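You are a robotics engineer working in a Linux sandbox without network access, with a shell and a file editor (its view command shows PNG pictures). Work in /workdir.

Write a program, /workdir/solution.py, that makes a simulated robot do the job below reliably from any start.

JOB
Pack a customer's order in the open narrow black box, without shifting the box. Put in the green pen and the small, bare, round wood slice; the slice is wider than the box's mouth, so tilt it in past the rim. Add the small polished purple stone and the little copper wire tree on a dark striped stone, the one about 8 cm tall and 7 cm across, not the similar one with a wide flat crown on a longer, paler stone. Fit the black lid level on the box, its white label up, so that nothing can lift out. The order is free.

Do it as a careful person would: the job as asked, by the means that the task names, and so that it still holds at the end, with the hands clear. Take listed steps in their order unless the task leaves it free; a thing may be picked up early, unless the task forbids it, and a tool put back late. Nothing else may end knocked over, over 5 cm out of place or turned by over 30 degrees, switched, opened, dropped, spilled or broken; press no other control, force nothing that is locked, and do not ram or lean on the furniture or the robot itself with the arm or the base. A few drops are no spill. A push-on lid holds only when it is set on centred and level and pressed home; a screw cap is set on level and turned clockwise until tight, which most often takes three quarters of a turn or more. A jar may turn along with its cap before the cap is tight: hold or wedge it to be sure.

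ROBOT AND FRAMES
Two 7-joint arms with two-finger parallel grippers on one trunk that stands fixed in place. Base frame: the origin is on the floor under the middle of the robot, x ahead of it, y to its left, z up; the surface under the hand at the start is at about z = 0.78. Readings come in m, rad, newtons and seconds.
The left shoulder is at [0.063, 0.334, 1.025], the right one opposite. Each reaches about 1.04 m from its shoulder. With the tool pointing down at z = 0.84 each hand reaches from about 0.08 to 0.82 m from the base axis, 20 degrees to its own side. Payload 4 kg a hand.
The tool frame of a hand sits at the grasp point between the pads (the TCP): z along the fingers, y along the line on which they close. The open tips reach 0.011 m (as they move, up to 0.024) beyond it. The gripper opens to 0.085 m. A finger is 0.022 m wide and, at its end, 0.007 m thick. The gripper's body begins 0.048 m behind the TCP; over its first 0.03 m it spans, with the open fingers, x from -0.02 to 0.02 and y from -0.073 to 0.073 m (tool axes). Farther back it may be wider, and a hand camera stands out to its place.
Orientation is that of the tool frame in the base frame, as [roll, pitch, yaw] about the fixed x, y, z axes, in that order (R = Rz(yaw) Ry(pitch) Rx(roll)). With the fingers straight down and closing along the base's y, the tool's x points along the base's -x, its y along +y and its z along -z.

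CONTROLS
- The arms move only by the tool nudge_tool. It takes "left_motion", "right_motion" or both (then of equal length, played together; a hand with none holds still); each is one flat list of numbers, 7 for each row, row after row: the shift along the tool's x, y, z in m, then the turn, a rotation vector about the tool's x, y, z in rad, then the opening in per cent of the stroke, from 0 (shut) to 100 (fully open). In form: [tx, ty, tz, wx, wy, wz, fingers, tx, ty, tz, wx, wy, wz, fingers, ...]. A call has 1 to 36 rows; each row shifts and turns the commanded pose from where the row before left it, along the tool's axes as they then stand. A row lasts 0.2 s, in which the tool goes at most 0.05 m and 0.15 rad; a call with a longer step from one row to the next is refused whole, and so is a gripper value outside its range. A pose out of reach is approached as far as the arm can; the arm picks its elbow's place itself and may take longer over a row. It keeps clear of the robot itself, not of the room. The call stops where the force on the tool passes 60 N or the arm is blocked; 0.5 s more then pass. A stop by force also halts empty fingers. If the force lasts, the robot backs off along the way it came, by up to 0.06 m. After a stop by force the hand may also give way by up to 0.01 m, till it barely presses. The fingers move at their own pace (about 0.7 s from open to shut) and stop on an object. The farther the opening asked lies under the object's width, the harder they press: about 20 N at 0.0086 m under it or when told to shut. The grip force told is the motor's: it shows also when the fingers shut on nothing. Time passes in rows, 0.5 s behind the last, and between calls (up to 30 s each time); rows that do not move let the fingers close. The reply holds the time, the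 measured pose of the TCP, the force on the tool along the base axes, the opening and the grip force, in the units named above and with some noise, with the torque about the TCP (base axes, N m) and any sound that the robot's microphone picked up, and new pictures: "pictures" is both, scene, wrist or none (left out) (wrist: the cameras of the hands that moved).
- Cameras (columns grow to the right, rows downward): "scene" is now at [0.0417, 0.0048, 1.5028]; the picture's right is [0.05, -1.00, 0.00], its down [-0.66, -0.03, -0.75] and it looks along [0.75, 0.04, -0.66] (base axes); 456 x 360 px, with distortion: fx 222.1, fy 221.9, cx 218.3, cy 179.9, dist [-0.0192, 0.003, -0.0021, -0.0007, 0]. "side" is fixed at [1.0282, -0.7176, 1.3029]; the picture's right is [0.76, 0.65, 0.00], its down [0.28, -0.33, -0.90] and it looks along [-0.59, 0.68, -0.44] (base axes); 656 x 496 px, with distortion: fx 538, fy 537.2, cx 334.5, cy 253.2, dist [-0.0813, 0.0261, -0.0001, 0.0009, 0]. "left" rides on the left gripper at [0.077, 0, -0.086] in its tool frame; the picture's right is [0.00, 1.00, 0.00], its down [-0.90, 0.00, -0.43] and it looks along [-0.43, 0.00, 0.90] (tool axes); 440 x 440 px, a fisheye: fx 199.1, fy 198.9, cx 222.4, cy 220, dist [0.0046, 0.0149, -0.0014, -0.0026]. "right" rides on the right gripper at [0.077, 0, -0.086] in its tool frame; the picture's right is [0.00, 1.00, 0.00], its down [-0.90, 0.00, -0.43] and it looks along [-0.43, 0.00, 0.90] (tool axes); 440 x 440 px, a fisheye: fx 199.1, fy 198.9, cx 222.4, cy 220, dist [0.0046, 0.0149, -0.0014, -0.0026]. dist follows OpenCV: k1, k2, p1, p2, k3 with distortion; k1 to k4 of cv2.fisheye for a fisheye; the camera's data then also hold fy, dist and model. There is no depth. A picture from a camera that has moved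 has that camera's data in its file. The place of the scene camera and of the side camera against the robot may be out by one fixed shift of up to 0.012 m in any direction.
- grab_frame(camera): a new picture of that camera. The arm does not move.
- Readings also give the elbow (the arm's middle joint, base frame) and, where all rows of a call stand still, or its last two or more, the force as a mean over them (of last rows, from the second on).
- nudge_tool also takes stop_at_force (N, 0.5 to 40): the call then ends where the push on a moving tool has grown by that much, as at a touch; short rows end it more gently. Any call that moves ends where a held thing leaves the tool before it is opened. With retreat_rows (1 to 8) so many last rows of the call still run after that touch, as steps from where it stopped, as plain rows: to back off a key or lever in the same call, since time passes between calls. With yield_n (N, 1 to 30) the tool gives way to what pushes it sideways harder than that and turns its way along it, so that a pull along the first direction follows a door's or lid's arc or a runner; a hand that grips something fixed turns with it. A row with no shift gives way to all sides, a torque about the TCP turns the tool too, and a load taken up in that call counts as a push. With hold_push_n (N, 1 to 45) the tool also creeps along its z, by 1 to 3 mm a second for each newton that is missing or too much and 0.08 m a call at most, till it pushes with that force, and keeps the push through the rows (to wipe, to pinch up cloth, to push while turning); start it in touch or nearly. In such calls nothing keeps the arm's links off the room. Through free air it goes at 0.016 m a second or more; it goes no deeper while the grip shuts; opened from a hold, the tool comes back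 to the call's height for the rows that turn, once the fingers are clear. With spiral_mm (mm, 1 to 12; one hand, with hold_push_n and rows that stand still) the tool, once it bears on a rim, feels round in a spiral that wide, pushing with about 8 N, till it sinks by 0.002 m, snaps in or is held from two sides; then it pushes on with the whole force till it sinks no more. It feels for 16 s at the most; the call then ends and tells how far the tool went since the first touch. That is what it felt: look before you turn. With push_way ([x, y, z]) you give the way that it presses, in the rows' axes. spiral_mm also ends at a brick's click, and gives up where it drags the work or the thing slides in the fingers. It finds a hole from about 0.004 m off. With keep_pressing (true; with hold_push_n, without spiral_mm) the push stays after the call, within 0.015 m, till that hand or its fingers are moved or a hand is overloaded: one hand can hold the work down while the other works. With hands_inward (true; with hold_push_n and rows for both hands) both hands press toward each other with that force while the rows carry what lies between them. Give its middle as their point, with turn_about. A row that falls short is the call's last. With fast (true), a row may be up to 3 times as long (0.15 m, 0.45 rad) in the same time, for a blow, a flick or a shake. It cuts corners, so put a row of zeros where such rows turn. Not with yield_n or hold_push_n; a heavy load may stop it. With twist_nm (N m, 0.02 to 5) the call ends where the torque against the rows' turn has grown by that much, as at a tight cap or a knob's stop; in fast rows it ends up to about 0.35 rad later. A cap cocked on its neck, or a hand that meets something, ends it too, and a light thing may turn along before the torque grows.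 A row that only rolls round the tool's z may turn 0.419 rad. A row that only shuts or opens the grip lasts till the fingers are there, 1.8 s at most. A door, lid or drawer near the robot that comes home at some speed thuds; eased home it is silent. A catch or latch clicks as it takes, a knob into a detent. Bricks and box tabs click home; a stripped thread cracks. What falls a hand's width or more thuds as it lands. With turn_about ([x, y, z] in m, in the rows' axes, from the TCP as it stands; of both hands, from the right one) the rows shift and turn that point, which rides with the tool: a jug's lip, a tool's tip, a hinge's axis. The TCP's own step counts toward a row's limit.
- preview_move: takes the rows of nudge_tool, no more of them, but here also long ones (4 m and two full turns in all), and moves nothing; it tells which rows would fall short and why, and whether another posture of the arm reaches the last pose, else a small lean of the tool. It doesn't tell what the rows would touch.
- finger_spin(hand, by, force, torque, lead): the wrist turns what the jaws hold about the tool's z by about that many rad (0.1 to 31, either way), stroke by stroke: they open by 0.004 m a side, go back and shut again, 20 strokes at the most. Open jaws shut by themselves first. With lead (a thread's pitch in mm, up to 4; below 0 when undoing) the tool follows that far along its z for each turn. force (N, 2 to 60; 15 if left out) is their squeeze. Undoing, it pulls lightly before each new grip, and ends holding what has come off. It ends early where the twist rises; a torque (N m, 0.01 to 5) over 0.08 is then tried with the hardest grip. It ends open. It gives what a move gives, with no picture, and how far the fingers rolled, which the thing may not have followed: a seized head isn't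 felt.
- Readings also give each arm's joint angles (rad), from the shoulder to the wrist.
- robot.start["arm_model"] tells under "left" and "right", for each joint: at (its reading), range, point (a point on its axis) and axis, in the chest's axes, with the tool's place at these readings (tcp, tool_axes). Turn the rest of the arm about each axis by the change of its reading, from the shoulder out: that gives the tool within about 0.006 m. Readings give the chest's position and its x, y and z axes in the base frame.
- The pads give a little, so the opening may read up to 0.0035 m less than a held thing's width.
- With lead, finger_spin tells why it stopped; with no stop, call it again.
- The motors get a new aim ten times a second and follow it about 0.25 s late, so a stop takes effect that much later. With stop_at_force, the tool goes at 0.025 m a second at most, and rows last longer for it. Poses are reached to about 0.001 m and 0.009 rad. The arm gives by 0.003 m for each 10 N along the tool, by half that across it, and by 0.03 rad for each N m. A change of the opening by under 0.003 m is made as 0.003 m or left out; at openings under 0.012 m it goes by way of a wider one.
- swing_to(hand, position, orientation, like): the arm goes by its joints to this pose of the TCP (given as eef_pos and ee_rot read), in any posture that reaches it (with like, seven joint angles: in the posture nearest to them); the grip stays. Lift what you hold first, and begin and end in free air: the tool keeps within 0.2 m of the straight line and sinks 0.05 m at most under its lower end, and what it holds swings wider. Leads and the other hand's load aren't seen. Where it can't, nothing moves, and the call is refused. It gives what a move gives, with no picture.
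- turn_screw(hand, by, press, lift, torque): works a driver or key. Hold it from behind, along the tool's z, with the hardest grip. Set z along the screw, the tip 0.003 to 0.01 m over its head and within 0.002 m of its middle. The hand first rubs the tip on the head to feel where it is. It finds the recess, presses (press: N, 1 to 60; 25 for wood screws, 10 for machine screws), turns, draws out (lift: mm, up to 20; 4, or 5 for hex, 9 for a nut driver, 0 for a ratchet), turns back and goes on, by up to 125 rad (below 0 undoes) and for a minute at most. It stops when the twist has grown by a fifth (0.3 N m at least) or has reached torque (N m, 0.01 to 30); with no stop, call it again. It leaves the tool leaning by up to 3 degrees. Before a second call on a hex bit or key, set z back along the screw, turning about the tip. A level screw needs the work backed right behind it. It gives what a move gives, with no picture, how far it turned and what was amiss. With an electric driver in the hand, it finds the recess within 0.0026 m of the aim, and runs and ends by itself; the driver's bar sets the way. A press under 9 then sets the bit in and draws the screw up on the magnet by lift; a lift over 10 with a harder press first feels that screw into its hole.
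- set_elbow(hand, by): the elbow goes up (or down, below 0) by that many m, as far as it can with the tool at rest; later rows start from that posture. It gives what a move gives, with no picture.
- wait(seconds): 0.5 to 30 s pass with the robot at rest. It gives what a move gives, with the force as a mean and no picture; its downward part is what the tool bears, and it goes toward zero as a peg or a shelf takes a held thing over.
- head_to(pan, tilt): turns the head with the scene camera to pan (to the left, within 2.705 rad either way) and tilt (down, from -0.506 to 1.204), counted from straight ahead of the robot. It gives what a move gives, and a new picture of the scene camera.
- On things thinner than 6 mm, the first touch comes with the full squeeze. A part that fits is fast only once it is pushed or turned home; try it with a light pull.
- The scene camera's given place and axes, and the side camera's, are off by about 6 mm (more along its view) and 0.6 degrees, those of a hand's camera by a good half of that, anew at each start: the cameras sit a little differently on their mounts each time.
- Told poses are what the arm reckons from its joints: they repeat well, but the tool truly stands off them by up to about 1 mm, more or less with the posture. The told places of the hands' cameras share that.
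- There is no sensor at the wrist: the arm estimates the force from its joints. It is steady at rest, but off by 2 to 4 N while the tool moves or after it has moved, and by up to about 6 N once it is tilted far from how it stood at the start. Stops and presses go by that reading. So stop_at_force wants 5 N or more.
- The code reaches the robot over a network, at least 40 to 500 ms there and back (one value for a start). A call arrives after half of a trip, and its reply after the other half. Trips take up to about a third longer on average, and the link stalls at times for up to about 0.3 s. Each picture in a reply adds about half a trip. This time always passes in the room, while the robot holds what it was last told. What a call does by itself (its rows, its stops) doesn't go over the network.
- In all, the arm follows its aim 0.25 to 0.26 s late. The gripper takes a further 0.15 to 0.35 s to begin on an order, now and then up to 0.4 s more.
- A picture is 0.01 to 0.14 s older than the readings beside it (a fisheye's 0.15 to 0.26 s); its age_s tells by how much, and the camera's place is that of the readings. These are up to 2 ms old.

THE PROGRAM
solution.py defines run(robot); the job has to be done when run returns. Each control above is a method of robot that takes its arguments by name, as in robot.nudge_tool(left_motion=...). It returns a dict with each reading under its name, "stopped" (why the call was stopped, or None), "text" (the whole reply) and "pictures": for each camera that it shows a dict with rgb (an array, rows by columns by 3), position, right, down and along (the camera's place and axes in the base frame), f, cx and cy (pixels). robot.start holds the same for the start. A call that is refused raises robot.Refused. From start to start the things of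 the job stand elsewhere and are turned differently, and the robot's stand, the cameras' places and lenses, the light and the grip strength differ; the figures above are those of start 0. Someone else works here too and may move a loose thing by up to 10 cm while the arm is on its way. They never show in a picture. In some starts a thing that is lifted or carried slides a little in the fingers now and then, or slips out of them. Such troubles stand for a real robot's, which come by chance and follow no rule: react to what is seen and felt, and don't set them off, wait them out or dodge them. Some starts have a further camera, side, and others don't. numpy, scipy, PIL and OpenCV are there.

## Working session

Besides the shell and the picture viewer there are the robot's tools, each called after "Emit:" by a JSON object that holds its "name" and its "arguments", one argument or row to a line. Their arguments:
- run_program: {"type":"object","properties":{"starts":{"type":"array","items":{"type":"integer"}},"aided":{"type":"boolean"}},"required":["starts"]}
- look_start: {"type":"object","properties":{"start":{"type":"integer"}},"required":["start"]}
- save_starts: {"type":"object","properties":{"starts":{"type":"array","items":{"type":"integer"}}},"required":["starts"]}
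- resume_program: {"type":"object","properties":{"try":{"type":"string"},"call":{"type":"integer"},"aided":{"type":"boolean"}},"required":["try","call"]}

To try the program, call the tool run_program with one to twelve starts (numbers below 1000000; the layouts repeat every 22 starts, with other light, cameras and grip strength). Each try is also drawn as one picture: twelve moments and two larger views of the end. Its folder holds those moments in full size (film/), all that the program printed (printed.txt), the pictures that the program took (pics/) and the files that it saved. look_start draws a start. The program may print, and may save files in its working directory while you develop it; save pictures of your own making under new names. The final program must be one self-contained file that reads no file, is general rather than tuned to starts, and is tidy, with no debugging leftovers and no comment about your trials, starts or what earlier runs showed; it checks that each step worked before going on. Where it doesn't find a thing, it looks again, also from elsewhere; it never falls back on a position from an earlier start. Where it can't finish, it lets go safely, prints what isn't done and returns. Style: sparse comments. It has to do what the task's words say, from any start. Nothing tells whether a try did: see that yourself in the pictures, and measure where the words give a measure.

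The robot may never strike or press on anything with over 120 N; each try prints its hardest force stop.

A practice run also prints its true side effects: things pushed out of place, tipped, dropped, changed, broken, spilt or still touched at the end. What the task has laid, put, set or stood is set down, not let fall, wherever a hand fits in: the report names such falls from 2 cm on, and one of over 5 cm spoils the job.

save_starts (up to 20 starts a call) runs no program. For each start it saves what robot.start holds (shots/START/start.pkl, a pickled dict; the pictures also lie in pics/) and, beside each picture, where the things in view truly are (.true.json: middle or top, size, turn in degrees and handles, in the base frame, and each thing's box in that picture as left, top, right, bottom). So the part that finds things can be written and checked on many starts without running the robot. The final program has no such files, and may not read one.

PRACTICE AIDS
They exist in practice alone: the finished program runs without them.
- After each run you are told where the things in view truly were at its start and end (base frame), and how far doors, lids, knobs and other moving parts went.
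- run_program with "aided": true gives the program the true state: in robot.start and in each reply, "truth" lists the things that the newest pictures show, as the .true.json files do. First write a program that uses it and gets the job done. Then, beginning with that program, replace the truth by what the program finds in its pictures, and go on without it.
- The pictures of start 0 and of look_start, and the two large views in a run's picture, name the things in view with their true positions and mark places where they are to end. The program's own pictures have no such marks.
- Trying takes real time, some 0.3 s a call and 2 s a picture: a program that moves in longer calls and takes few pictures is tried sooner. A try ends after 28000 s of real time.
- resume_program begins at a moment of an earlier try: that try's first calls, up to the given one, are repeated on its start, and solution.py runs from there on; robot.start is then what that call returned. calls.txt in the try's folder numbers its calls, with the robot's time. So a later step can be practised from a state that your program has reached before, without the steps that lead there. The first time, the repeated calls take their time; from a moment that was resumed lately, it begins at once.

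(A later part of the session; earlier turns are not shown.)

View /workdir/v/a.png

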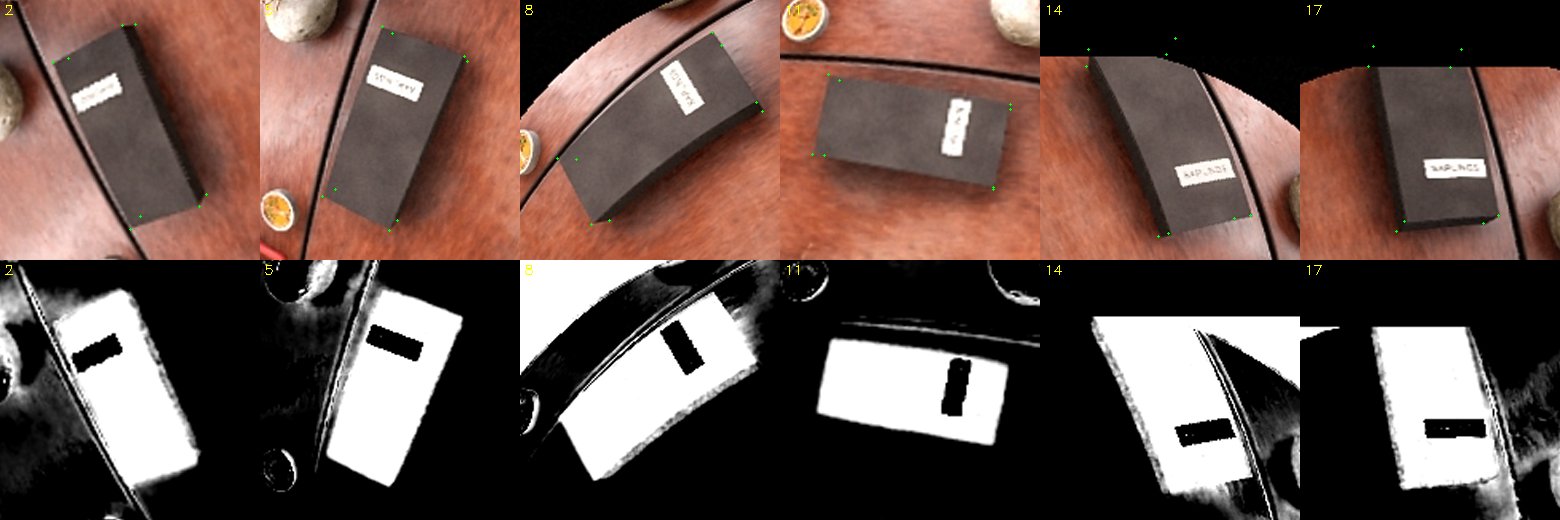

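```bash
cd /workdir && ls && cat build.sh && wc -l src/*.py && cat src/e_job.py
```

```text
__pycache__
boxtrack.py
build.sh
cal
dev.py
ev.py
ev2.py
hull.npz
kin.py
lg.sh
lib0.py
lie.py
mont.py
pics
prog.py
runs
shots
slice_cases.pkl
solution.py
solution_030.py
src
src_020
src_022
src_026
src_029
start0
stone_rad.npy
t1.py
t10.py
t11.py
t12.py
t13.py
t14.py
t15.py
t16.py
t17.py
t18.py
t19.py
t2.py
t20.py
t21.py
t22.py
t23.py
t24.py
t25.py
t26.py
t27.py
t28.py
t29.py
t3.py
t30.py
t31.py
t32.py
t33.py
t34.py
t35.py
t36.py
t37.py
t38.py
t39.py
t4.py
t40.py
t41.py
t42.py
t43.py
t44.py
t45.py
t5.py
t6.py
t7.py
t8.py
t9.py
tools_truth.py
tree_learn.py
tree_tables.py
treeviews.pkl
unused.py
v
vis0.py
#!/bin/bash
cd /workdir/src
P="a_geom.py b1_view.py b2_find.py b3_tree.py b4_locate.py c_plan.py d_move.py e_job.py"
if [ "$1" = final ]; then cat $P > ../solution.py; else cat $P x_dev.py $1 > ../solution.py; fi
python3 -m py_compile ../solution.py
  183 src/a_geom.py
  147 src/b1_view.py
  165 src/b2_find.py
  137 src/b3_tree.py
  147 src/b4_locate.py
  334 src/c_plan.py
  113 src/d_move.py
  425 src/e_job.py
   82 src/x_aided.py
  105 src/x_dev.py
   41 src/x_drop.py
   24 src/x_grip.py
   20 src/x_lid.py
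    8 src/x_look.py
   13 src/x_survey.py
    7 src/x_test.py
 1951 total


# ---------------------------------------------------------------- the job

ORDER = ("pen", "stone", "slice", "tree", "lid")
# How far under a thing's width the fingers are sent, and the least force that will do. A hard grip would dent the lid.
FIRMNESS = {"pen": (0.01, 12), "stone": (0.004, 2), "slice": (0.004, 12), "tree": (0.004, 12), "lid": (0.003, 3)}
# Where the left hand stops to look over the bench: x, y, z, yaw and forward lean. The right hand keeps beside it.
STATIONS = [(0.50, 0.47, 1.06, 1.2, 0.0), (0.57, 0.44, 0.98, 1.9, 0.25), (0.46, 0.38, 0.96, 2.6, 0.0),
            (0.58, 0.32, 1.06, 3.3, 0.3), (0.50, 0.27, 0.96, 4.3, 0.0), (0.56, 0.20, 0.97, 4.5, 0.35),
            (0.47, 0.15, 1.04, 3.6, 0.0), (0.57, 0.10, 0.98, 2.6, 0.35), (0.54, 0.04, 0.96, 1.4, 0.35)]


class Moved(Trouble):
    """A thing was found again a little way off; the rest of the bench is still known."""


def parked(hand):
    return tool_pose((0.36, 0.68 * OUTWARD[hand], 1.0), np.zeros(3), np.pi + 0.86 * OUTWARD[hand])


class Job:
    def __init__(self, robot):
        self.robot, self.arms = robot, Arms(robot)
        self.mounts = {hand: np.zeros(6) for hand in SHOULDER}
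        self.bench, self.home = None, None
        self.hand, self.load = None, None
        self.end = 1
        self.surveys = 0
        self.upset, self.stale = False, True
        self.released, self.done = set(), set()

    # ---- looking

    def look(self, hand=None):
        hand = hand or self.hand
        picture = self.robot.grab_frame(camera=hand)["pictures"][hand]
        return View(picture, self.arms.pose(hand), self.arms.gap(hand), self.mounts[hand])

    def survey(self):
        """Looks over the whole bench with both hands, each time from other places, and finds what is still to be packed."""
        offset = np.array([-0.02 * (self.surveys % 3), 0.03 * (self.surveys % 2), 0.0])
        self.surveys += 1
        if self.hand:
            self.park()
        views = []
        for *place, yaw, lean in STATIONS:
            self.arms.go({hand: [tool_pose(offset + place - (0, 0.46 * (hand == "right"), 0), (0, -lean, 0), yaw * OUTWARD[hand])]
                          for hand in SHOULDER})
            views += [self.look(hand) for hand in SHOULDER]
        self.park()
        if self.bench is None:
            calibrate(views, self.mounts)
            self.bench = Bench(*bench_edges(views))
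        bench = self.bench
        if "box" in bench.things:
            self.relocate("box", views)
        for name in SIZE:
            if name not in self.done and not (name == "box" and name in bench.things):
                bench.things.pop(name, None)
                pose, margin = locate(name, views, bench.area())
                if margin > 0 and not bench.over_box(middle_of(name, pose)):
                    bench.things[name] = pose
        bench.stock = stock_map(views, bench.back, bench.things)
        self.home = bench.things.get("box") if self.home is None else self.home
        self.stale = False

    def relocate(self, name, views):
        """Brings a thing's pose up to date from fresh views. Returns whether they show it."""
        known = self.bench.things[name]
        pose, margin = refit(name, views, known)
        if margin < 0.1:
            elsewhere = locate(name, views, self.bench.area(*known[:2, 3], 0.16))
            pose, margin = max((pose, margin + 0.1), elsewhere, key=lambda f: f[1])
        if margin > 0:
            flipped = name == "box" and angle_of(inverse(known) @ pose) > np.pi / 2
            self.bench.things[name] = pose @ HALF_TURN if flipped else pose
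        return margin > 0

    def confirm(self, name, view):
        known = self.bench.things[name]
        if not self.relocate(name, [view]):
            raise Trouble(f"the {name} is not where it was")
        change = inverse(known) @ self.bench.things[name]
        if np.linalg.norm(change[:3, 3]) > 0.008 or angle_of(change) > (0.6 if name == "stone" else 0.3):
            raise Moved(f"the {name} has moved")

    def check_load(self):
        """Measures how the load sits in the fingers now. Returns the view past it."""
        view = self.look()
        if not self.arms.holding(self.hand):
            raise Trouble(f"the {self.load.name} left the fingers")
        if not self.load.follow(view):
            raise Trouble(f"the {self.load.name} has slid in the fingers")
        return view.past(self.load)

    def go_over_box(self, wanted=None):
        """Takes an empty hand's camera over the middle of the box."""
        def cost(hand, T):
            swing = angle_of(inverse(self.arms.pose(hand)) @ T)
            return 2 * strain(hand, self.above(T)) + swing + 5 * (hand != (wanted or self.hand))

        box = self.bench.things["box"]
        poses = [box @ turn(z=yaw) @ shift(0.065, 0, RIM + 0.06) @ DOWN for yaw in np.arange(8) * np.pi / 4]
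        hand, pose = min(product(SHOULDER, poses), key=lambda option: cost(*option))
        self.use(hand)
        self.arms.opening[hand] = STROKE
        self.travel(pose)

    def look_into_box(self, hand=None):
        self.go_over_box(hand)
        view = self.look()
        if not self.relocate("box", [view]):
            raise Trouble("the box is not where it was")
        return view

    def find_in_box(self, name):
        view = self.look_into_box()
        return place_in_box(name, view, self.bench.things["box"])

    # ---- carrying

    def park(self, hands=tuple(SHOULDER)):
        self.arms.opening.update({hand: STROKE for hand in hands})
        with suppress(Trouble):
            self.arms.go({hand: [parked(hand)] for hand in hands})
        for hand in hands:
            self.arms.unwind(hand, parked(hand))
        self.hand = None

    def use(self, hand):
        if self.hand not in (None, hand):
            self.park([self.hand])
        self.hand = hand

    def above(self, T):
        if not self.load:
            return self.bench.raised(T)
        return shift(z=self.load.droop) @ self.bench.raised(shift(z=-self.load.droop) @ T, self.load.name, self.load.held)

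    def rise(self):
        now, load = self.arms.pose(self.hand), self.load
        if load and (now @ load.held)[0, 3] > self.bench.back - 0.01:
            self.arms.go({self.hand: self.bench.way_out(now, load.name, load.held)}, step=0.02)
        self.arms.go({self.hand: [self.above(self.arms.pose(self.hand))]}, step=0.02)

    def travel(self, goal):
        """Takes the empty hand over everything to above the goal."""
        poses = self.arms.path(self.hand, [self.above(goal)], 0.03, 0.12)
        self.arms.go({self.hand: [self.above(T) for T in poses[1:]]}, step=0.045)

    def carry(self, goal):
        """Lifts the load and takes it to above the goal, low, and along the safest lane of the bench."""
        self.rise()
        arms, hand, bench, goal = self.arms, self.hand, self.bench, self.above(goal)
        straight = arms.path(hand, [goal], 0.01, 0.05)
        bends = [straight[int(share * len(straight))] for share in (0.2, 0.8)]
        lanes = [[shift(x - T[0, 3]) @ T for T in bends] for x in np.arange(bench.front + 0.08, bench.back - 0.06, 0.035)]
        ways = [[self.above(shift(z=-1) @ T) for T in arms.path(hand, lane + [goal], 0.02, 0.1)[:-1]] + [goal]
                for lane in [[], *lanes]]
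        arms.go({hand: min(ways, key=lambda way: bench.carrying_cost(hand, way, self.load.name, self.load.held))}, step=0.025)

    def lower(self, goals):
        if self.arms.feel(self.hand, goals):
            raise Trouble("something is in the way")

    def pick(self, name, plan):
        arms, hand, grip, things = self.arms, plan.hand, plan.grip, self.bench.things
        self.use(hand)
        self.bench.tries[hand, grip.pose.tobytes()] += 1
        arms.opening[hand] = STROKE
        self.travel(things[name] @ grip.pose)
        view = self.look()
        self.confirm(name, view)
        if name == "lid" and not labelled([view], things[name]):
            raise Trouble("the lid's label is not up")
        arms.opening[hand] = grip.opening
        self.lower([short_of(things[name] @ grip.pose, 0.045)])
        self.confirm(name, self.look())
        goal = things[name] @ grip.pose
        self.lower([short_of(goal, 0.04), short_of(goal, 0.008)])
        if name in ("pen", "stone"):
            goal = self.feel_table(goal, grip)
        if arms.feel(hand, [goal]) and arms.miss(hand, goal) > 0.003:
            raise Trouble(f"the fingers did not get round the {name}")
        if not arms.grasp(hand, grip.width, *FIRMNESS[name]):
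            raise Trouble(f"the fingers missed the {name}")
        self.load = Load(name, inverse(grip.pose))
        if name in ("pen", "slice", "lid"):
            self.load.learn(self.look())

    def feel_table(self, goal, grip):
        """Corrects the height of a low grip by touching the table with the open fingers."""
        open_tips = apply(goal, hand_points(grip.opening))[:, 2].min()
        touched = self.arms.feel(self.hand, [shift(z=TABLE - open_tips - 0.005) @ goal], force=6.0)
        error = self.arms.pose(self.hand)[2, 3] - goal[2, 3] + open_tips - TABLE
        if error > 0.004:
            raise Trouble("the fingers landed on something")
        return shift(z=error * touched) @ goal

    def let_go(self, opening):
        self.arms.fingers(self.hand, opening)
        self.load = None

    def set_down(self, spot, opening):
        arms, name, goal = self.arms, self.load.name, spot @ inverse(self.load.held)
        self.carry(goal)
        arms.feel(self.hand, [shift(z=0.02) @ goal, shift(z=-0.008) @ goal], force=6.0)
        if not arms.holding(self.hand):
            raise Trouble(f"the {name} left the fingers")
        if arms.pose(self.hand)[2, 3] > goal[2, 3] + 0.02:
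            raise Trouble(f"the {name} did not reach the table")
        self.bench.things[name] = on_table(*spot[:2, 3], heading(spot))
        self.let_go(opening)
        arms.feel(self.hand, [arms.pose(self.hand) @ shift(z=-0.025)])
        self.rise()

    def shove(self, plan):
        start, end = plan.target
        self.use(plan.hand)
        self.arms.opening[plan.hand] = 0.0
        self.travel(start)
        self.lower([start])
        self.stale = True
        self.arms.feel(plan.hand, [end], force=8.0)
        self.arms.feel(plan.hand, [start])
        self.rise()

    # ---- packing

    def put_in(self, plan):
        arms, hand, load, things = self.arms, self.hand, self.load, self.bench.things

        def way(aside=0.0):
            slide = attitude_of(load.held @ plan.grip.pose)
            if angle_of(slide) > 0.35:
                raise Trouble(f"the {load.name} has turned in the fingers")
            attitude = plan.target @ inverse(slide) if load.name in ("pen", "tree") else plan.target
            return [things["box"] @ shift(y=aside) @ T for T in way_in(load.name, load.held, plan.grip.width, attitude, self.end)]

        self.carry(way()[0])
        for aside in (0.0, 0.0025, -0.0025):
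            self.confirm("box", self.check_load())
            poses = way(aside)
            touched = arms.feel(hand, poses)
            bottom = apply(arms.pose(hand) @ load.held, thing_points(load.name))[:, 2].min() - TABLE - FLOOR
            back = [T for T in poses[::-1] if T[2, 3] > arms.pose(hand)[2, 3] + 0.002]
            if not touched or not arms.holding(hand) or bottom < 0.017:
                break
            arms.feel(hand, back + [self.above(poses[0])], force=25.0)
        else:
            raise Trouble(f"the {load.name} does not go in")
        if arms.holding(hand):
            self.released.add(load.name)
        self.let_go(max(arms.gap(hand), plan.grip.width) + 0.006)
        arms.feel(hand, back + [self.above(poses[0])], force=25.0)
        del things[load.name]
        if self.find_in_box(load.name) is None:
            raise Trouble(f"the {load.name} does not show in the box")
        self.done.add(load.name)

    def make_room(self):
        """Rolls the slice to an end of the box if it lies where the tree is to stand."""
        for _ in range(3):
            place = self.find_in_box("slice")
            if place is not None and abs(place) > 0.01:
                self.end = int(np.sign(place))
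            if place is None or abs(place) > 0.02:
                return
            box = self.bench.things["box"]
            ways = [(hand, [box @ T for T in rolling_way(place, self.end, yaw)])
                    for hand in SHOULDER for yaw in (np.pi / 2, -np.pi / 2)]
            hand, way = min(ways, key=lambda w: sum(strain(w[0], T) for T in w[1]) + (w[0] != self.hand))
            self.use(hand)
            self.arms.opening[hand] = 0.0
            self.travel(way[0])
            blocked = self.arms.feel(hand, way[:3])
            self.arms.feel(hand, way[:1] if blocked else way[3:], force=25.0)

    def put_on(self, plan):
        arms, hand, load, things = self.arms, self.hand, self.load, self.bench.things
        turned = turn(z=np.pi * (abs(heading(plan.target @ inverse(plan.grip.pose))) > 1.5))

        def tool(lid):
            return things["box"] @ lid @ turned @ inverse(load.held)

        corners = sorted(product((1, -1), repeat=2), key=lambda corner: strain(hand, tool(lid_way(corner, 0.0)[0])))
        for corner, push in zip(corners, (0.001, 0.002, 0.003)):
            self.carry(tool(shift(z=RIM)))
            self.check_load()
            arms.feel(hand, [tool(T) for T in lid_way(corner, push)])
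            self.check_load()
            if np.linalg.norm((arms.pose(hand) @ load.held - things["box"] @ SEATED)[:3, 3]) < 0.008:
                break
        else:
            raise Trouble("the lid does not go on")
        self.slide_back()
        self.let_go(STROKE)
        del things["lid"]
        self.rise()
        self.press_lid()

    def slide_back(self):
        """With the seated lid still in hand, returns a box that was nudged by mishap to where it stood."""
        arms, things = self.arms, self.bench.things
        if 0.009 < np.linalg.norm(apply(self.home - things["box"], cuboid("box")), axis=1).mean() < 0.04:
            print("The box was nudged; sliding it back.")
            held = inverse(arms.pose(self.hand)) @ things["box"]
            arms.feel(self.hand, [shift(z=0.001) @ self.home @ inverse(held)])
            box = arms.pose(self.hand) @ held
            things["box"] = on_table(*box[:2, 3], heading(box))

    def press_lid(self):
        """Checks that the lid lies on the box, label up, and presses it home at both ends."""
        arms, hand, box = self.arms, self.hand, self.bench.things["box"]
        view = self.look()
        lid, margin = refit("lid", [view], box @ SEATED)
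        if margin < 0 or np.linalg.norm((lid - box @ SEATED)[:3, 3]) > 0.012 or not labelled([view], lid):
            raise Trouble("the lid does not sit on the box")
        arms.fingers(hand, 0.02)
        attitude = tool_pose(np.zeros(3), np.zeros(3), lean_and_yaw(arms.pose(hand))[1])
        for x in (-0.045, 0.045):
            top = shift(*apply(lid, (x, 0, SIZE["lid"][2] + tip_reach(0.02)))) @ attitude
            arms.go({hand: [shift(z=0.025) @ top]})
            touched = arms.feel(hand, [shift(z=-0.016) @ top], force=10.0)
            height = (arms.pose(hand) - top)[2, 3]
            arms.go({hand: [shift(z=0.025) @ top]})
            if not touched or height > 0.004:
                raise Trouble("the lid is not home")
        self.rise()
        self.done.add("lid")

    def advance(self, name):
        """Packs the thing, or first moves it to where it can be gripped for that."""
        if not self.done & {"stone", "slice", "tree"}:
            self.end = self.bench.better_end()
        if name == "tree":
            self.make_room()
        direct = self.bench.packing_plan(name, self.end)
        detour = NO_PLAN if direct.cost < 4 else self.bench.shifting_plan(name, self.end)
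        least = min(direct.cost, detour.cost)
        push = NO_PLAN if least < 9 else self.bench.shoving_plan(name)
        if push.cost + 9 < least:
            self.shove(push)
        elif detour.cost + 3 < direct.cost:
            self.pick(name, detour)
            self.set_down(detour.target, detour.grip.opening)
        elif direct is NO_PLAN:
            raise Trouble(f"there is no way to grip the {name}")
        elif name == "lid":
            self.look_into_box(direct.hand)
            self.pick(name, direct)
            self.put_on(direct)
        else:
            self.pick(name, direct)
            self.put_in(direct)

    # ---- the whole

    def put_aside(self):
        name, gap = self.load.name, self.arms.gap(self.hand)
        self.load.droop = 0.06
        grip = Grip(inverse(self.load.held), min(gap + 0.02, STROKE), gap, 0)
        was = self.bench.things[name]
        rest = inverse(on_table(*was[:2, 3], heading(was))) @ was
        spots = [spot @ rest for spot in self.bench.free_spots(name)[:120]] + [was]
        self.set_down(min(spots, key=lambda spot: self.bench.grip_cost(self.hand, name, spot, grip)), grip.opening)

    def recover(self):
        """Leaves the hand empty and clear of the bench. A load goes to a free spot or, failing that, straight down."""
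        arms, hand = self.arms, self.hand
        if self.load and arms.holding(hand):
            with suppress(Trouble):
                self.put_aside()
        if self.load and arms.holding(hand):
            arms.feel(hand, [shift(z=TABLE - arms.pose(hand)[2, 3]) @ arms.pose(hand)], force=6.0)
        if hand:
            self.let_go(arms.gap(hand) + 0.012)
            with suppress(Trouble):
                self.rise()
        self.upset = False

    def step(self, name):
        if self.upset:
            self.recover()
        if self.stale:
            self.survey()
        things = self.bench.things
        if "box" not in things:
            raise Trouble("the box is not to be seen")
        if name in things:
            return self.advance(name)
        if name == "lid":
            self.go_over_box()
            self.press_lid()
        elif self.find_in_box(name) is not None or name in self.released:
            self.done.add(name)
        else:
            raise Trouble(f"the {name} is not to be seen")

    def run(self):
        for name in ORDER:
            if name == "lid" and len(self.done) < len(ORDER) - 1:
                break
            troubles = Counter()
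            for _ in range(16):
                try:
                    self.step(name)
                except Exception as trouble:
                    print(f"{name}: {trouble}")
                    troubles[str(trouble)] += 1
                    self.upset, self.stale = True, self.stale or not isinstance(trouble, Moved)
                if name in self.done or max(troubles.values(), default=0) > 4:
                    break
        with suppress(Trouble, self.robot.Refused):
            if self.upset:
                self.recover()
            self.park()


def run(robot):
    job = Job(robot)
    job.run()
    missing = [name for name in ORDER if name not in job.done]
    print("Not done: " + ", ".join(missing) if missing else "The order is packed and the lid is on.")
```

```bash
cd /workdir && cat src/a_geom.py src/b1_view.py src/b2_find.py
```

```text
"""Packs pen, purple stone, wood slice and wire tree into the black box and fits the lid."""
from collections import Counter, namedtuple
from contextlib import suppress
from functools import lru_cache
from itertools import combinations, product

import cv2
import numpy as np
from scipy.ndimage import distance_transform_edt, map_coordinates
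from scipy.optimize import least_squares
from scipy.spatial import cKDTree
from scipy.spatial.transform import Rotation

TABLE = 0.78
# Length, width and height. A thing's frame lies under its middle, with x along its length.
SIZE = {
    "box": (0.162, 0.067, 0.097),
    "lid": (0.170, 0.075, 0.028),
    "pen": (0.142, 0.012, 0.010),
    "stone": (0.028, 0.022, 0.014),
    "slice": (0.068, 0.068, 0.014),
    "tree": (0.073, 0.059, 0.079),
}
INNER = (0.079, 0.0315)
FLOOR = 0.004
RIM = SIZE["box"][2]
LID_TOP = 0.003

SHOULDER = {"left": np.array([0.063, 0.334, 1.025]), "right": np.array([0.063, -0.334, 1.025])}
OUTWARD = {"left": 1, "right": -1}
UPPER_ARM, FOREARM, WRIST = 0.4208, 0.3145, 0.3095
STROKE = 0.0852


# ---------------------------------------------------------------- poses

def turn(x=0.0, y=0.0, z=0.0):
    T = np.eye(4)
    T[:3, :3] = cv2.Rodrigues(np.array([x, y, z], float))[0]
    return T


def shift(x=0.0, y=0.0, z=0.0):
    T = np.eye(4)
    T[:3, 3] = x, y, z
    return T


def on_table(x, y, yaw=0.0):
    return shift(x, y, TABLE) @ turn(z=yaw)


def apply(T, points):
    return np.asarray(points) @ T[:3, :3].T + T[:3, 3]


def inverse(T):
    return np.linalg.inv(T)


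def heading(T):
    return np.arctan2(T[1, 0], T[0, 0])


def wrap(angle):
    return (angle + np.pi) % (2 * np.pi) - np.pi


def angle_of(T):
    return np.arccos(np.clip((np.trace(T[:3, :3]) - 1) / 2, -1, 1))


def attitude_of(T):
    return shift(*-T[:3, 3]) @ T


def upright(T):
    return T[2, 2] > 0.9


def unit(v):
    return v / (np.linalg.norm(v, axis=-1, keepdims=True) + 1e-12)


DOWN = turn(y=np.pi)
HALF_TURN = turn(z=np.pi)
SEATED = shift(z=RIM + LID_TOP - SIZE["lid"][2])


def lean_and_yaw(T):
    axis = np.cross([0, 0, -1], T[:3, 2])
    lean = unit(axis) * np.arctan2(np.linalg.norm(axis), -T[2, 2])
    return lean, heading(turn(*-lean) @ T @ DOWN)


def tool_pose(position, lean, yaw):
    return shift(*position) @ turn(*lean) @ turn(z=yaw) @ DOWN


# ---------------------------------------------------------------- the arm and its hand

def posture(hand, T):
    """With the elbow up: the span from shoulder to wrist, the wrist's bend, that bend's downward part, and its roll."""
    wrist = T[:3, 3] - WRIST * T[:3, 2]
    span = np.linalg.norm(wrist - SHOULDER[hand])
    way = (wrist - SHOULDER[hand]) / span
    d = np.clip(span, 0.2, 0.73)
    along = (d * d + UPPER_ARM ** 2 - FOREARM ** 2) / (2 * d)
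    side = unit(np.array([-way[1], way[0], 0.0]))
    forearm = unit((d - along) * way - np.sqrt(UPPER_ARM ** 2 - along ** 2) * np.cross(way, side))
    x, y, z = forearm @ T[:3, :3]
    return span, np.arccos(np.clip(z, -1, 1)), np.cross(side, forearm) @ T[:3, 2], np.arctan2(y, -x) % (2 * np.pi)


def strain(hand, T):
    """0 for an easy pose, rising toward the arm's limits, infinite beyond them."""
    span, bend, flex, roll = posture(hand, T)
    roll = abs(roll - np.pi)
    from_other_arm = np.linalg.norm(T[:3, 3] - WRIST * T[:3, 2] - SHOULDER[hand] * (1, -1, 1))
    if not (0.36 < span < 0.715 and bend < 1.92 and flex > 0.25 and roll < 2.75 and from_other_arm > 0.2):
        return np.inf
    excess = ((span - 0.66) / 0.055, (0.44 - span) / 0.08, (bend - 1.7) / 0.3, (0.5 - flex) / 0.25, (roll - 2.1) / 0.65,
              (0.28 - from_other_arm) / 0.08)
    return sum(max(e, 0.0) ** 2 for e in excess)


def tip_reach(gap):
    return np.sqrt(0.0571 ** 2 - (gap / 2 - 0.005) ** 2) - 0.032


def block(low, high, spacing):
    axes = [np.linspace(a, b, int(np.ceil((b - a) / spacing)) + 1) for a, b in zip(low, high)]
    return np.array(list(product(*axes)))


@lru_cache(maxsize=None)
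def hand_points(gap):
    """Points on the outside of the gripper, in the tool frame."""
    y, z = gap / 2, tip_reach(gap)
    knuckle = np.interp(gap, [0, 0.03, 0.064, 0.085], [0.062, 0.066, 0.069, 0.069])
    knuckle_z = np.interp(gap, [0, 0.03, 0.064, 0.085], [-0.063, -0.070, -0.079, -0.087])
    outline = np.array([
        (0.011, y, z), (0.011, y + 0.007, z), (0.011, y + 0.007, z - 0.006), (0.009, y + 0.014, z - 0.007),
        (0.011, y + 0.014, z - 0.038), (0.014, y + 0.029, z - 0.045), (0.016, y + 0.032, z - 0.052),
        (0.016, knuckle, knuckle_z), (0.016, knuckle - 0.003, knuckle_z - 0.008), (0.022, 0.040, -0.085),
        (0.034, 0.030, -0.100)])
    edge = np.vstack([np.linspace(a, b, int(np.linalg.norm(b - a) / 0.008) + 2) for a, b in zip(outline, outline[1:])])
    parts = [edge * (sx, sy, 1) for sx in (-1, 0, 1) for sy in (-1, 1)]
    parts.append(block((-0.02, -y - 0.01, z - 0.045), (0.02, y + 0.01, z - 0.045), 0.02))
    parts.append(block((-0.058, -0.02, -0.125), (-0.03, 0.02, -0.085), 0.02))
    parts.append(block((0.06, -0.018, -0.12), (0.1, 0.018, -0.082), 0.02))
    parts.append(block((-0.08, -0.045, -0.18), (0.08, 0.045, -0.155), 0.04))
    ring = np.linspace(0, 2 * np.pi, 12, endpoint=False)
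    for depth in np.arange(-0.11, -0.36, -0.04):
        parts.append(np.column_stack([0.047 * np.cos(ring), 0.047 * np.sin(ring), np.full(12, depth)]))
    return np.vstack(parts)


@lru_cache(maxsize=None)
def thing_points(name):
    length, width, height = SIZE[name]
    if name == "slice":
        ring = np.linspace(0, 2 * np.pi, 24, endpoint=False)
        return np.array([(length / 2 * np.cos(a), width / 2 * np.sin(a), z) for a in ring for z in (0, height)])
    if name == "tree":
        stone = base_surface()[0][::3]
        crown = [ball[:3] + way * ball[3] for ball in CROWN for way in np.vstack([np.eye(3), -np.eye(3)])]
        return np.vstack([stone[::4], stone[-20:], stone[-20:] * (0.85, 0.85, 0), crown])
    return block((-length / 2, -width / 2, 0), (length / 2, width / 2, height), 0.02)


def middle_of(name, pose):
    return apply(pose, (0, 0, SIZE[name][2] / 2))


def distances(name, pose, points):
    half = np.array(SIZE[name]) / 2
    local = apply(inverse(pose), points) - (0, 0, half[2])
    if name in ("slice", "tree"):
        out = np.column_stack([np.hypot(local[:, 0], local[:, 1]) - half[0], abs(local[:, 2]) - half[2]])
    else:
        out = abs(local) - half
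    return np.linalg.norm(np.maximum(out, 0), axis=1) + np.minimum(out.max(1), 0)


# ---------------------------------------------------------------- pictures

def blur(image, sigma):
    return cv2.GaussianBlur(image, (0, 0), sigma)


def plane(xs, ys, z):
    x, y = np.meshgrid(xs, ys, indexing="ij")
    return np.stack([x, y, np.full_like(x, z)], -1).astype(np.float32)


class View:
    """A picture from a hand camera. mount holds that camera's shift and turn from its told place."""

    def __init__(self, picture, tool, gap, mount, covers=()):
        self.picture, self.tool, self.gap, self.mount, self.covers = picture, tool, gap, mount, covers
        self.focal = np.array([picture["f"], picture["fy"]])
        self.centre = np.array([picture["cx"], picture["cy"]])
        self.told = shift(*picture["position"])
        self.told[:3, :3] = Rotation.from_matrix(np.transpose([picture[k] for k in ("right", "down", "along")])).as_matrix()
        self.rgb = picture["rgb"].astype(np.float32)
        self.maps = {}

    @property
    def pose(self):
        return self.told @ shift(*self.mount[:3]) @ turn(*self.mount[3:])

    def past(self, load):
        """The same view, less what the load hides."""
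        return View(self.picture, self.tool, self.gap, self.mount, [apply(load.held, thing_points(load.name))])

    def bend(self, angle):
        k, a2 = self.picture["dist"], angle * angle
        return 1 + a2 * (float(k[0]) + a2 * (float(k[1]) + a2 * (float(k[2]) + a2 * float(k[3]))))

    def project(self, points):
        points = np.asarray(points)
        seen = apply(inverse(self.pose).astype(points.dtype), points)
        off_axis = np.hypot(seen[..., 0], seen[..., 1]) + 1e-9
        angle = np.minimum(np.arctan2(off_axis, seen[..., 2]), 1.5)
        return seen[..., :2] * (angle * self.bend(angle) / off_axis)[..., None] * self.focal + self.centre

    def rays(self, pixels):
        flat = (np.asarray(pixels) - self.centre) / self.focal
        radius = np.linalg.norm(flat, axis=-1, keepdims=True) + 1e-9
        angle = radius
        for _ in range(4):
            angle = radius / self.bend(angle)
        return np.concatenate([flat * np.sin(angle) / radius, np.cos(angle)], -1) @ self.pose[:3, :3].T

    def at_height(self, pixels, z):
        rays, eye = self.rays(pixels), self.pose[:3, 3]
        return eye + rays * (z - eye[2]) / np.minimum(rays[..., 2:], -1e-3)

    def map(self, make):
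        if make not in self.maps:
            self.maps[make] = make(self).astype(np.float32)
        return self.maps[make]

    def read(self, make, pixels):
        pixels = np.asarray(pixels, np.float32)
        flat = pixels.reshape(-1, 2)
        padded = np.vstack([flat, np.zeros((-len(flat) % 512, 2), np.float32)]).reshape(-1, 512, 2)
        image = self.map(make)
        values = cv2.remap(image, padded, None, cv2.INTER_LINEAR).reshape(-1, *image.shape[2:])
        return values[:len(flat)].reshape(pixels.shape[:-1] + image.shape[2:])

    def sample(self, make, points):
        """A map's values where the points show, and whether they do."""
        pixels = self.project(points)
        return self.read(make, pixels), self.read(open_view, pixels) > 0.99


def open_view(view):
    """Where the picture shows more than the hand itself."""
    mask = np.zeros(view.rgb.shape[:2], np.uint8)
    cv2.circle(mask, tuple(view.centre.astype(int)), int(1.1 * view.focal[0]), 1, -1)
    mask[[0, -1]] = mask[:, [0, -1]] = 0
    y, z = view.gap / 2, tip_reach(view.gap)
    half = [block((-0.012, y, z - 0.04), (0.012, y + 0.013, z), 0.01),
            np.vstack([block((-0.021, y - 0.004, z - 0.05), (0.021, y + 0.034, z - 0.036), 0.01),
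                       block((-0.021, 0.004, -0.1), (0.021, 0.07, -0.09), 0.01)]),
            block((-0.04, 0, -0.13), (0.04, 0.04, -0.066), 0.01)]
    for part in [*half, *(part * (1, -1, 1) for part in half), *view.covers]:
        pixels = view.project(apply(view.tool, part))
        cv2.fillConvexPoly(mask, cv2.convexHull(np.int32(pixels.round())), 0)
    return cv2.erode(mask, np.ones((3, 3)))


def colour(view):
    return view.rgb


def grain(view):
    brightness = np.log(view.rgb.sum(2) + 30)
    return np.tanh(12 * (blur(brightness, 0.7) - blur(brightness, 5)))


def table_matches(views, reach):
    """Pixel pairs at which two views show the same spot of the table's grain."""
    pitch, size = 0.001, 44
    xs, ys = np.arange(0.3, 0.8, pitch), np.arange(-0.55, 0.7, pitch)
    table = plane(xs, ys, TABLE)
    flats = []
    for view in views:
        values, shown = view.sample(grain, table)
        near = np.linalg.norm(table - view.pose[:3, 3], axis=-1) < 1.5 * (view.pose[2, 3] - TABLE)
        flats.append((values, shown & near))
    found = {}
    for i, j in product(range(reach, len(xs) - size - reach, 30), range(reach, len(ys) - size - reach, 30)):
        wide = np.s_[i - reach:i + size + reach, j - reach:j + size + reach]
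        showing = [k for k, (_, shown) in enumerate(flats) if shown[wide].all()]
        for a, b in combinations(showing, 2):
            fit = cv2.matchTemplate(flats[b][0][wide], flats[a][0][i:i + size, j:j + size], cv2.TM_CCOEFF_NORMED)
            p, q = np.unravel_index(fit.argmax(), fit.shape)
            if fit[p, q] < 0.55 or not (0 < p < 2 * reach and 0 < q < 2 * reach):
                continue
            slope = np.array([fit[p + 1, q] - fit[p - 1, q], fit[p, q + 1] - fit[p, q - 1]]) / 2
            curve = 2 * fit[p, q] - np.array([fit[p + 1, q] + fit[p - 1, q], fit[p, q + 1] + fit[p, q - 1]])
            if curve.min() > 0.02:
                spot = table[i + size // 2, j + size // 2].astype(float)
                found.setdefault((a, b), []).append((spot, spot + pitch * np.append((p - reach, q - reach) + slope / curve, 0)))
    return [(views[a], views[b], views[a].project(np.array(s)[:, 0]), views[b].project(np.array(s)[:, 1]))
            for (a, b), s in found.items()]


def calibrate(views, mounts):
    """Finds how each hand camera sits on its mount: all views must agree on the table top."""
    def adopt(values):
        for mount, part in zip(mounts.values(), values.reshape(-1, 6)):
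            mount[:] = part

    def disagreement(values):
        adopt(values)
        gaps = [(a.at_height(p, TABLE) - b.at_height(q, TABLE))[:, :2].ravel() for a, b, p, q in matches]
        return np.concatenate(gaps + [0.1 * values]) / 0.001

    values = np.zeros(6 * len(mounts))
    for reach, scales in ((16, (3.0, 1.0)), (4, (0.4,))):
        matches = table_matches(views, reach)
        for scale in scales:
            values = least_squares(disagreement, values, loss="cauchy", f_scale=scale, x_scale=0.001, max_nfev=15).x
        adopt(values)
    for view in views:
        view.maps.pop(open_view)


# ---------------------------------------------------------------- finding plain shapes

def ramp(value, low, high):
    return np.clip((value - low) / (high - low), 0, 1)


def ratio(view, over, under):
    smooth = blur(view.rgb, 0.6) + 12
    return np.log(smooth[..., over] / smooth[..., under])


def green(view):
    return ramp(ratio(view, 1, 0), -0.1, 0.25) * ramp(ratio(view, 1, 2), 0.05, 0.2)


def purple(view):
    return ramp(ratio(view, 2, 1), 0.03, 0.25)


def pale(view):
    cream = np.interp(ratio(view, 1, 2), [0.04, 0.12, 0.5, 0.65], [0, 1, 1, 0])
    return cream * ramp(ratio(view, 0, 1), 0.32, 0.22) * ramp(view.rgb[..., 1], 35, 65)


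def black(view):
    return ramp(ratio(view, 0, 1), 0.33, 0.17) * ramp(view.rgb[..., 1], 165, 125)


def bare_table(view):
    return ramp(ratio(view, 0, 1) - ratio(view, 1, 2), -0.02, 0.12)


def oval(a, b, z, count=24):
    angles = np.linspace(0, 2 * np.pi, count, endpoint=False)
    return np.column_stack([a * np.cos(angles), b * np.sin(angles), np.full(count, z)])


def cuboid(name):
    length, width, height = SIZE[name]
    return np.array(list(product((-length / 2, length / 2), (-width / 2, width / 2), (0, height))))


# tint: how much a pixel looks like the thing; height: of its plainest section; corners: of the part that has the tint.
Look = namedtuple("Look", "tint height corners")
LOOKS = {
    "box": Look(black, RIM, cuboid("box")),
    "lid": Look(black, 0.028, cuboid("lid")),
    "pen": Look(green, 0.005, np.vstack([oval(0.0052, 0.0052, x, 12)[:, ::-1] for x in (-0.062, 0.02)]) + (0, 0.001, 0.005)),
    "stone": Look(purple, 0.007, np.vstack([oval(0.0138 * k, 0.011 * k, z)
                                            for k, z in ((0.6, 0.001), (0.9, 0.004), (1, 0.007), (0.9, 0.01), (0.6, 0.013))])),
    "slice": Look(pale, 0.014, oval(0.032, 0.032, 0.014, 48)),
}


def mosaic(views, make, xs, ys, z):
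    """The mean of a map over the views on a level plane, the nearer views counting more."""
    points = plane(xs, ys, z)
    total, weight = np.zeros((2, len(xs), len(ys)), np.float32)
    for view in views:
        values, shown = view.sample(make, points)
        distance = np.linalg.norm(points - view.pose[:3, 3], axis=-1)
        share = shown * ramp((view.pose[2, 3] - z) / distance, 0.3, 0.8) ** 2 * (0.25 / distance) ** 2
        total += share * values
        weight += share
    return total / (weight + 1e-3)


def bench_edges(views):
    """The front and right edges of the work table, and the joint behind which the stock stands."""
    xs, ys = np.arange(0.2, 0.95, 0.002), np.arange(-0.7, 0.6, 0.002)
    table = mosaic(views, bare_table, xs, ys, TABLE)
    light = mosaic(views, grain, xs, ys, TABLE)
    middle = abs(ys - 0.1) < 0.4

    def step(profile):
        return np.convolve(profile, np.repeat([1.0, -1.0], 12), "valid").argmax() + 12

    front = step(np.median(table[:, middle], 1))
    back = front + 60 + np.median(light[front + 60:, middle], 1).argmin()
    return xs[front], xs[back], ys[step(np.median(table[front:back], 0))]


def candidates(name, views, area, count=4):
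    """Poses within the area (x from, x to, y from, y to) at which the thing's section fits its tint best."""
    tint, height, corners = LOOKS[name]
    pitch = 0.002 if name in ("pen", "stone") else 0.003
    radius = int(np.linalg.norm(corners[:, :2], axis=1).max() / pitch) + 6
    xs, ys = (np.arange(low - radius * pitch, high + radius * pitch, pitch) for low, high in (area[:2], area[2:]))
    values = mosaic(views, tint, xs, ys, TABLE + height)
    yaws = np.radians({"slice": [0], "stone": range(0, 180, 30), "pen": range(0, 360, 6)}.get(name, range(0, 180, 5)))
    scores = []
    for yaw in yaws:
        inside = np.zeros((2 * radius + 1,) * 2, np.float32)
        hull = cv2.convexHull(np.int32((apply(turn(z=yaw), corners)[:, 1::-1] / pitch + radius) * 16))
        cv2.fillConvexPoly(inside, hull, 1, shift=4)
        around = cv2.dilate(inside, cv2.getStructuringElement(cv2.MORPH_ELLIPSE, (9, 9))) - inside
        scores.append(cv2.matchTemplate(values, inside / inside.sum() - around / around.sum(), cv2.TM_CCORR))
    scores, found = np.array(scores), []
    for _ in range(count):
        k, i, j = np.unravel_index(scores.argmax(), scores.shape)
        if scores[k, i, j] < 0.15:
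            break
        found.append(on_table(xs[i + radius], ys[j + radius], yaws[k]))
        scores[:, max(i - 10, 0):i + 11, max(j - 10, 0):j + 11] = 0
    return found


def outline(view, pose, corners):
    """Points along the outline of a convex shape, in its own frame, and the outward directions in the picture."""
    seen = apply(inverse(view.pose) @ pose, corners)
    toward = unit(seen.mean(0))
    right = unit(np.cross([0, 1, 0], toward))
    flat = seen @ np.transpose([right, np.cross(toward, right)]) / np.maximum(seen @ toward, 0.01)[:, None]
    loop = cv2.convexHull(np.float32(flat), returnPoints=False).ravel()
    lengths = np.linalg.norm(flat[np.roll(loop, -1)] - flat[loop], axis=1) * view.focal[0]
    run = np.append(0, np.cumsum(lengths))
    stations = np.arange(1.0, run[-1], 2.5)
    side = np.searchsorted(run, stations) - 1
    along = (corners[np.roll(loop, -1)] - corners[loop])[side]
    points = corners[loop][side] + along * ((stations - run[side]) / lengths[side])[:, None]
    tangent = unit(view.project(apply(pose, points + 0.01 * along)) - view.project(apply(pose, points)))
    return points, tangent[:, ::-1] * (1, -1)


def edges(view, pose, look, reach):
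    """For each point of the outline that is in view: the nearest edge at which the thing's tint ends."""
    points, normals = outline(view, pose, look.corners)
    steps = np.arange(-reach - 2, reach + 2.1, 0.5)
    pixels = view.project(apply(pose, points))[:, None] + normals[:, None] * steps[:, None]
    shown = view.read(open_view, pixels[:, len(steps) // 2]) > 0.99
    tint, rgb = view.read(look.tint, pixels), np.sqrt(view.read(colour, pixels) + 10)
    change = np.linalg.norm(rgb[:, 5:-3] - rgb[:, 3:-5], axis=-1)
    ending = ramp(tint[:, :-8] - tint[:, 8:], 0.1, 0.5)
    best = np.clip((change * ending * (1 - 0.4 * (steps[4:-4] / reach) ** 2)).argmax(1), 1, change.shape[1] - 2)
    rows = np.arange(len(points))
    before, peak, after = (change[rows, best + d] for d in (-1, 0, 1))
    offset = steps[4:-4][best] + 0.5 * np.clip((after - before) / np.maximum(4 * peak - 2 * (before + after), 1e-3), -1, 1)
    good = shown & (ending[rows, best] > 0.3) & (peak > 0.25)
    found = pixels[:, len(steps) // 2] + normals * offset[:, None]
    return (view, points[good], normals[good], found[good]), shown.sum()


def fit_outline(look, views, place, slack):
    """Finds the move for which place(move) puts the thing's outline on its edges; also the share that fits."""
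    def misfit(move):
        gaps = [((view.project(apply(place(move), points)) - found) * normals).sum(1) + 1000 * move[-1]
                for view, points, normals, found in marks]
        return np.concatenate(gaps + [move[:-1] / slack, 3000 * move[-1:]])

    move = np.zeros(len(slack) + 1)
    for reach in (8, 5, 3, 2):
        marks, shown = zip(*(edges(view, place(move), look, reach) for view in views))
        move = least_squares(misfit, move, loss="cauchy", f_scale=reach / 4, x_scale=0.001, max_nfev=12).x
    return move, (abs(misfit(move)[:-len(move)]) < 1.2).sum() / (sum(shown) + 10)


def showing(views, point, count):
    """The views that show a point best: from near, from above and clear of the fingers."""
    def merit(view):
        way = view.pose[:3, 3] - point
        return view.sample(colour, point + oval(0.03, 0.03, 0, 8))[1].mean() * way[2] / np.linalg.norm(way) ** 3

    return [view for view in sorted(views, key=merit, reverse=True)[:count] if merit(view) > 0]
```

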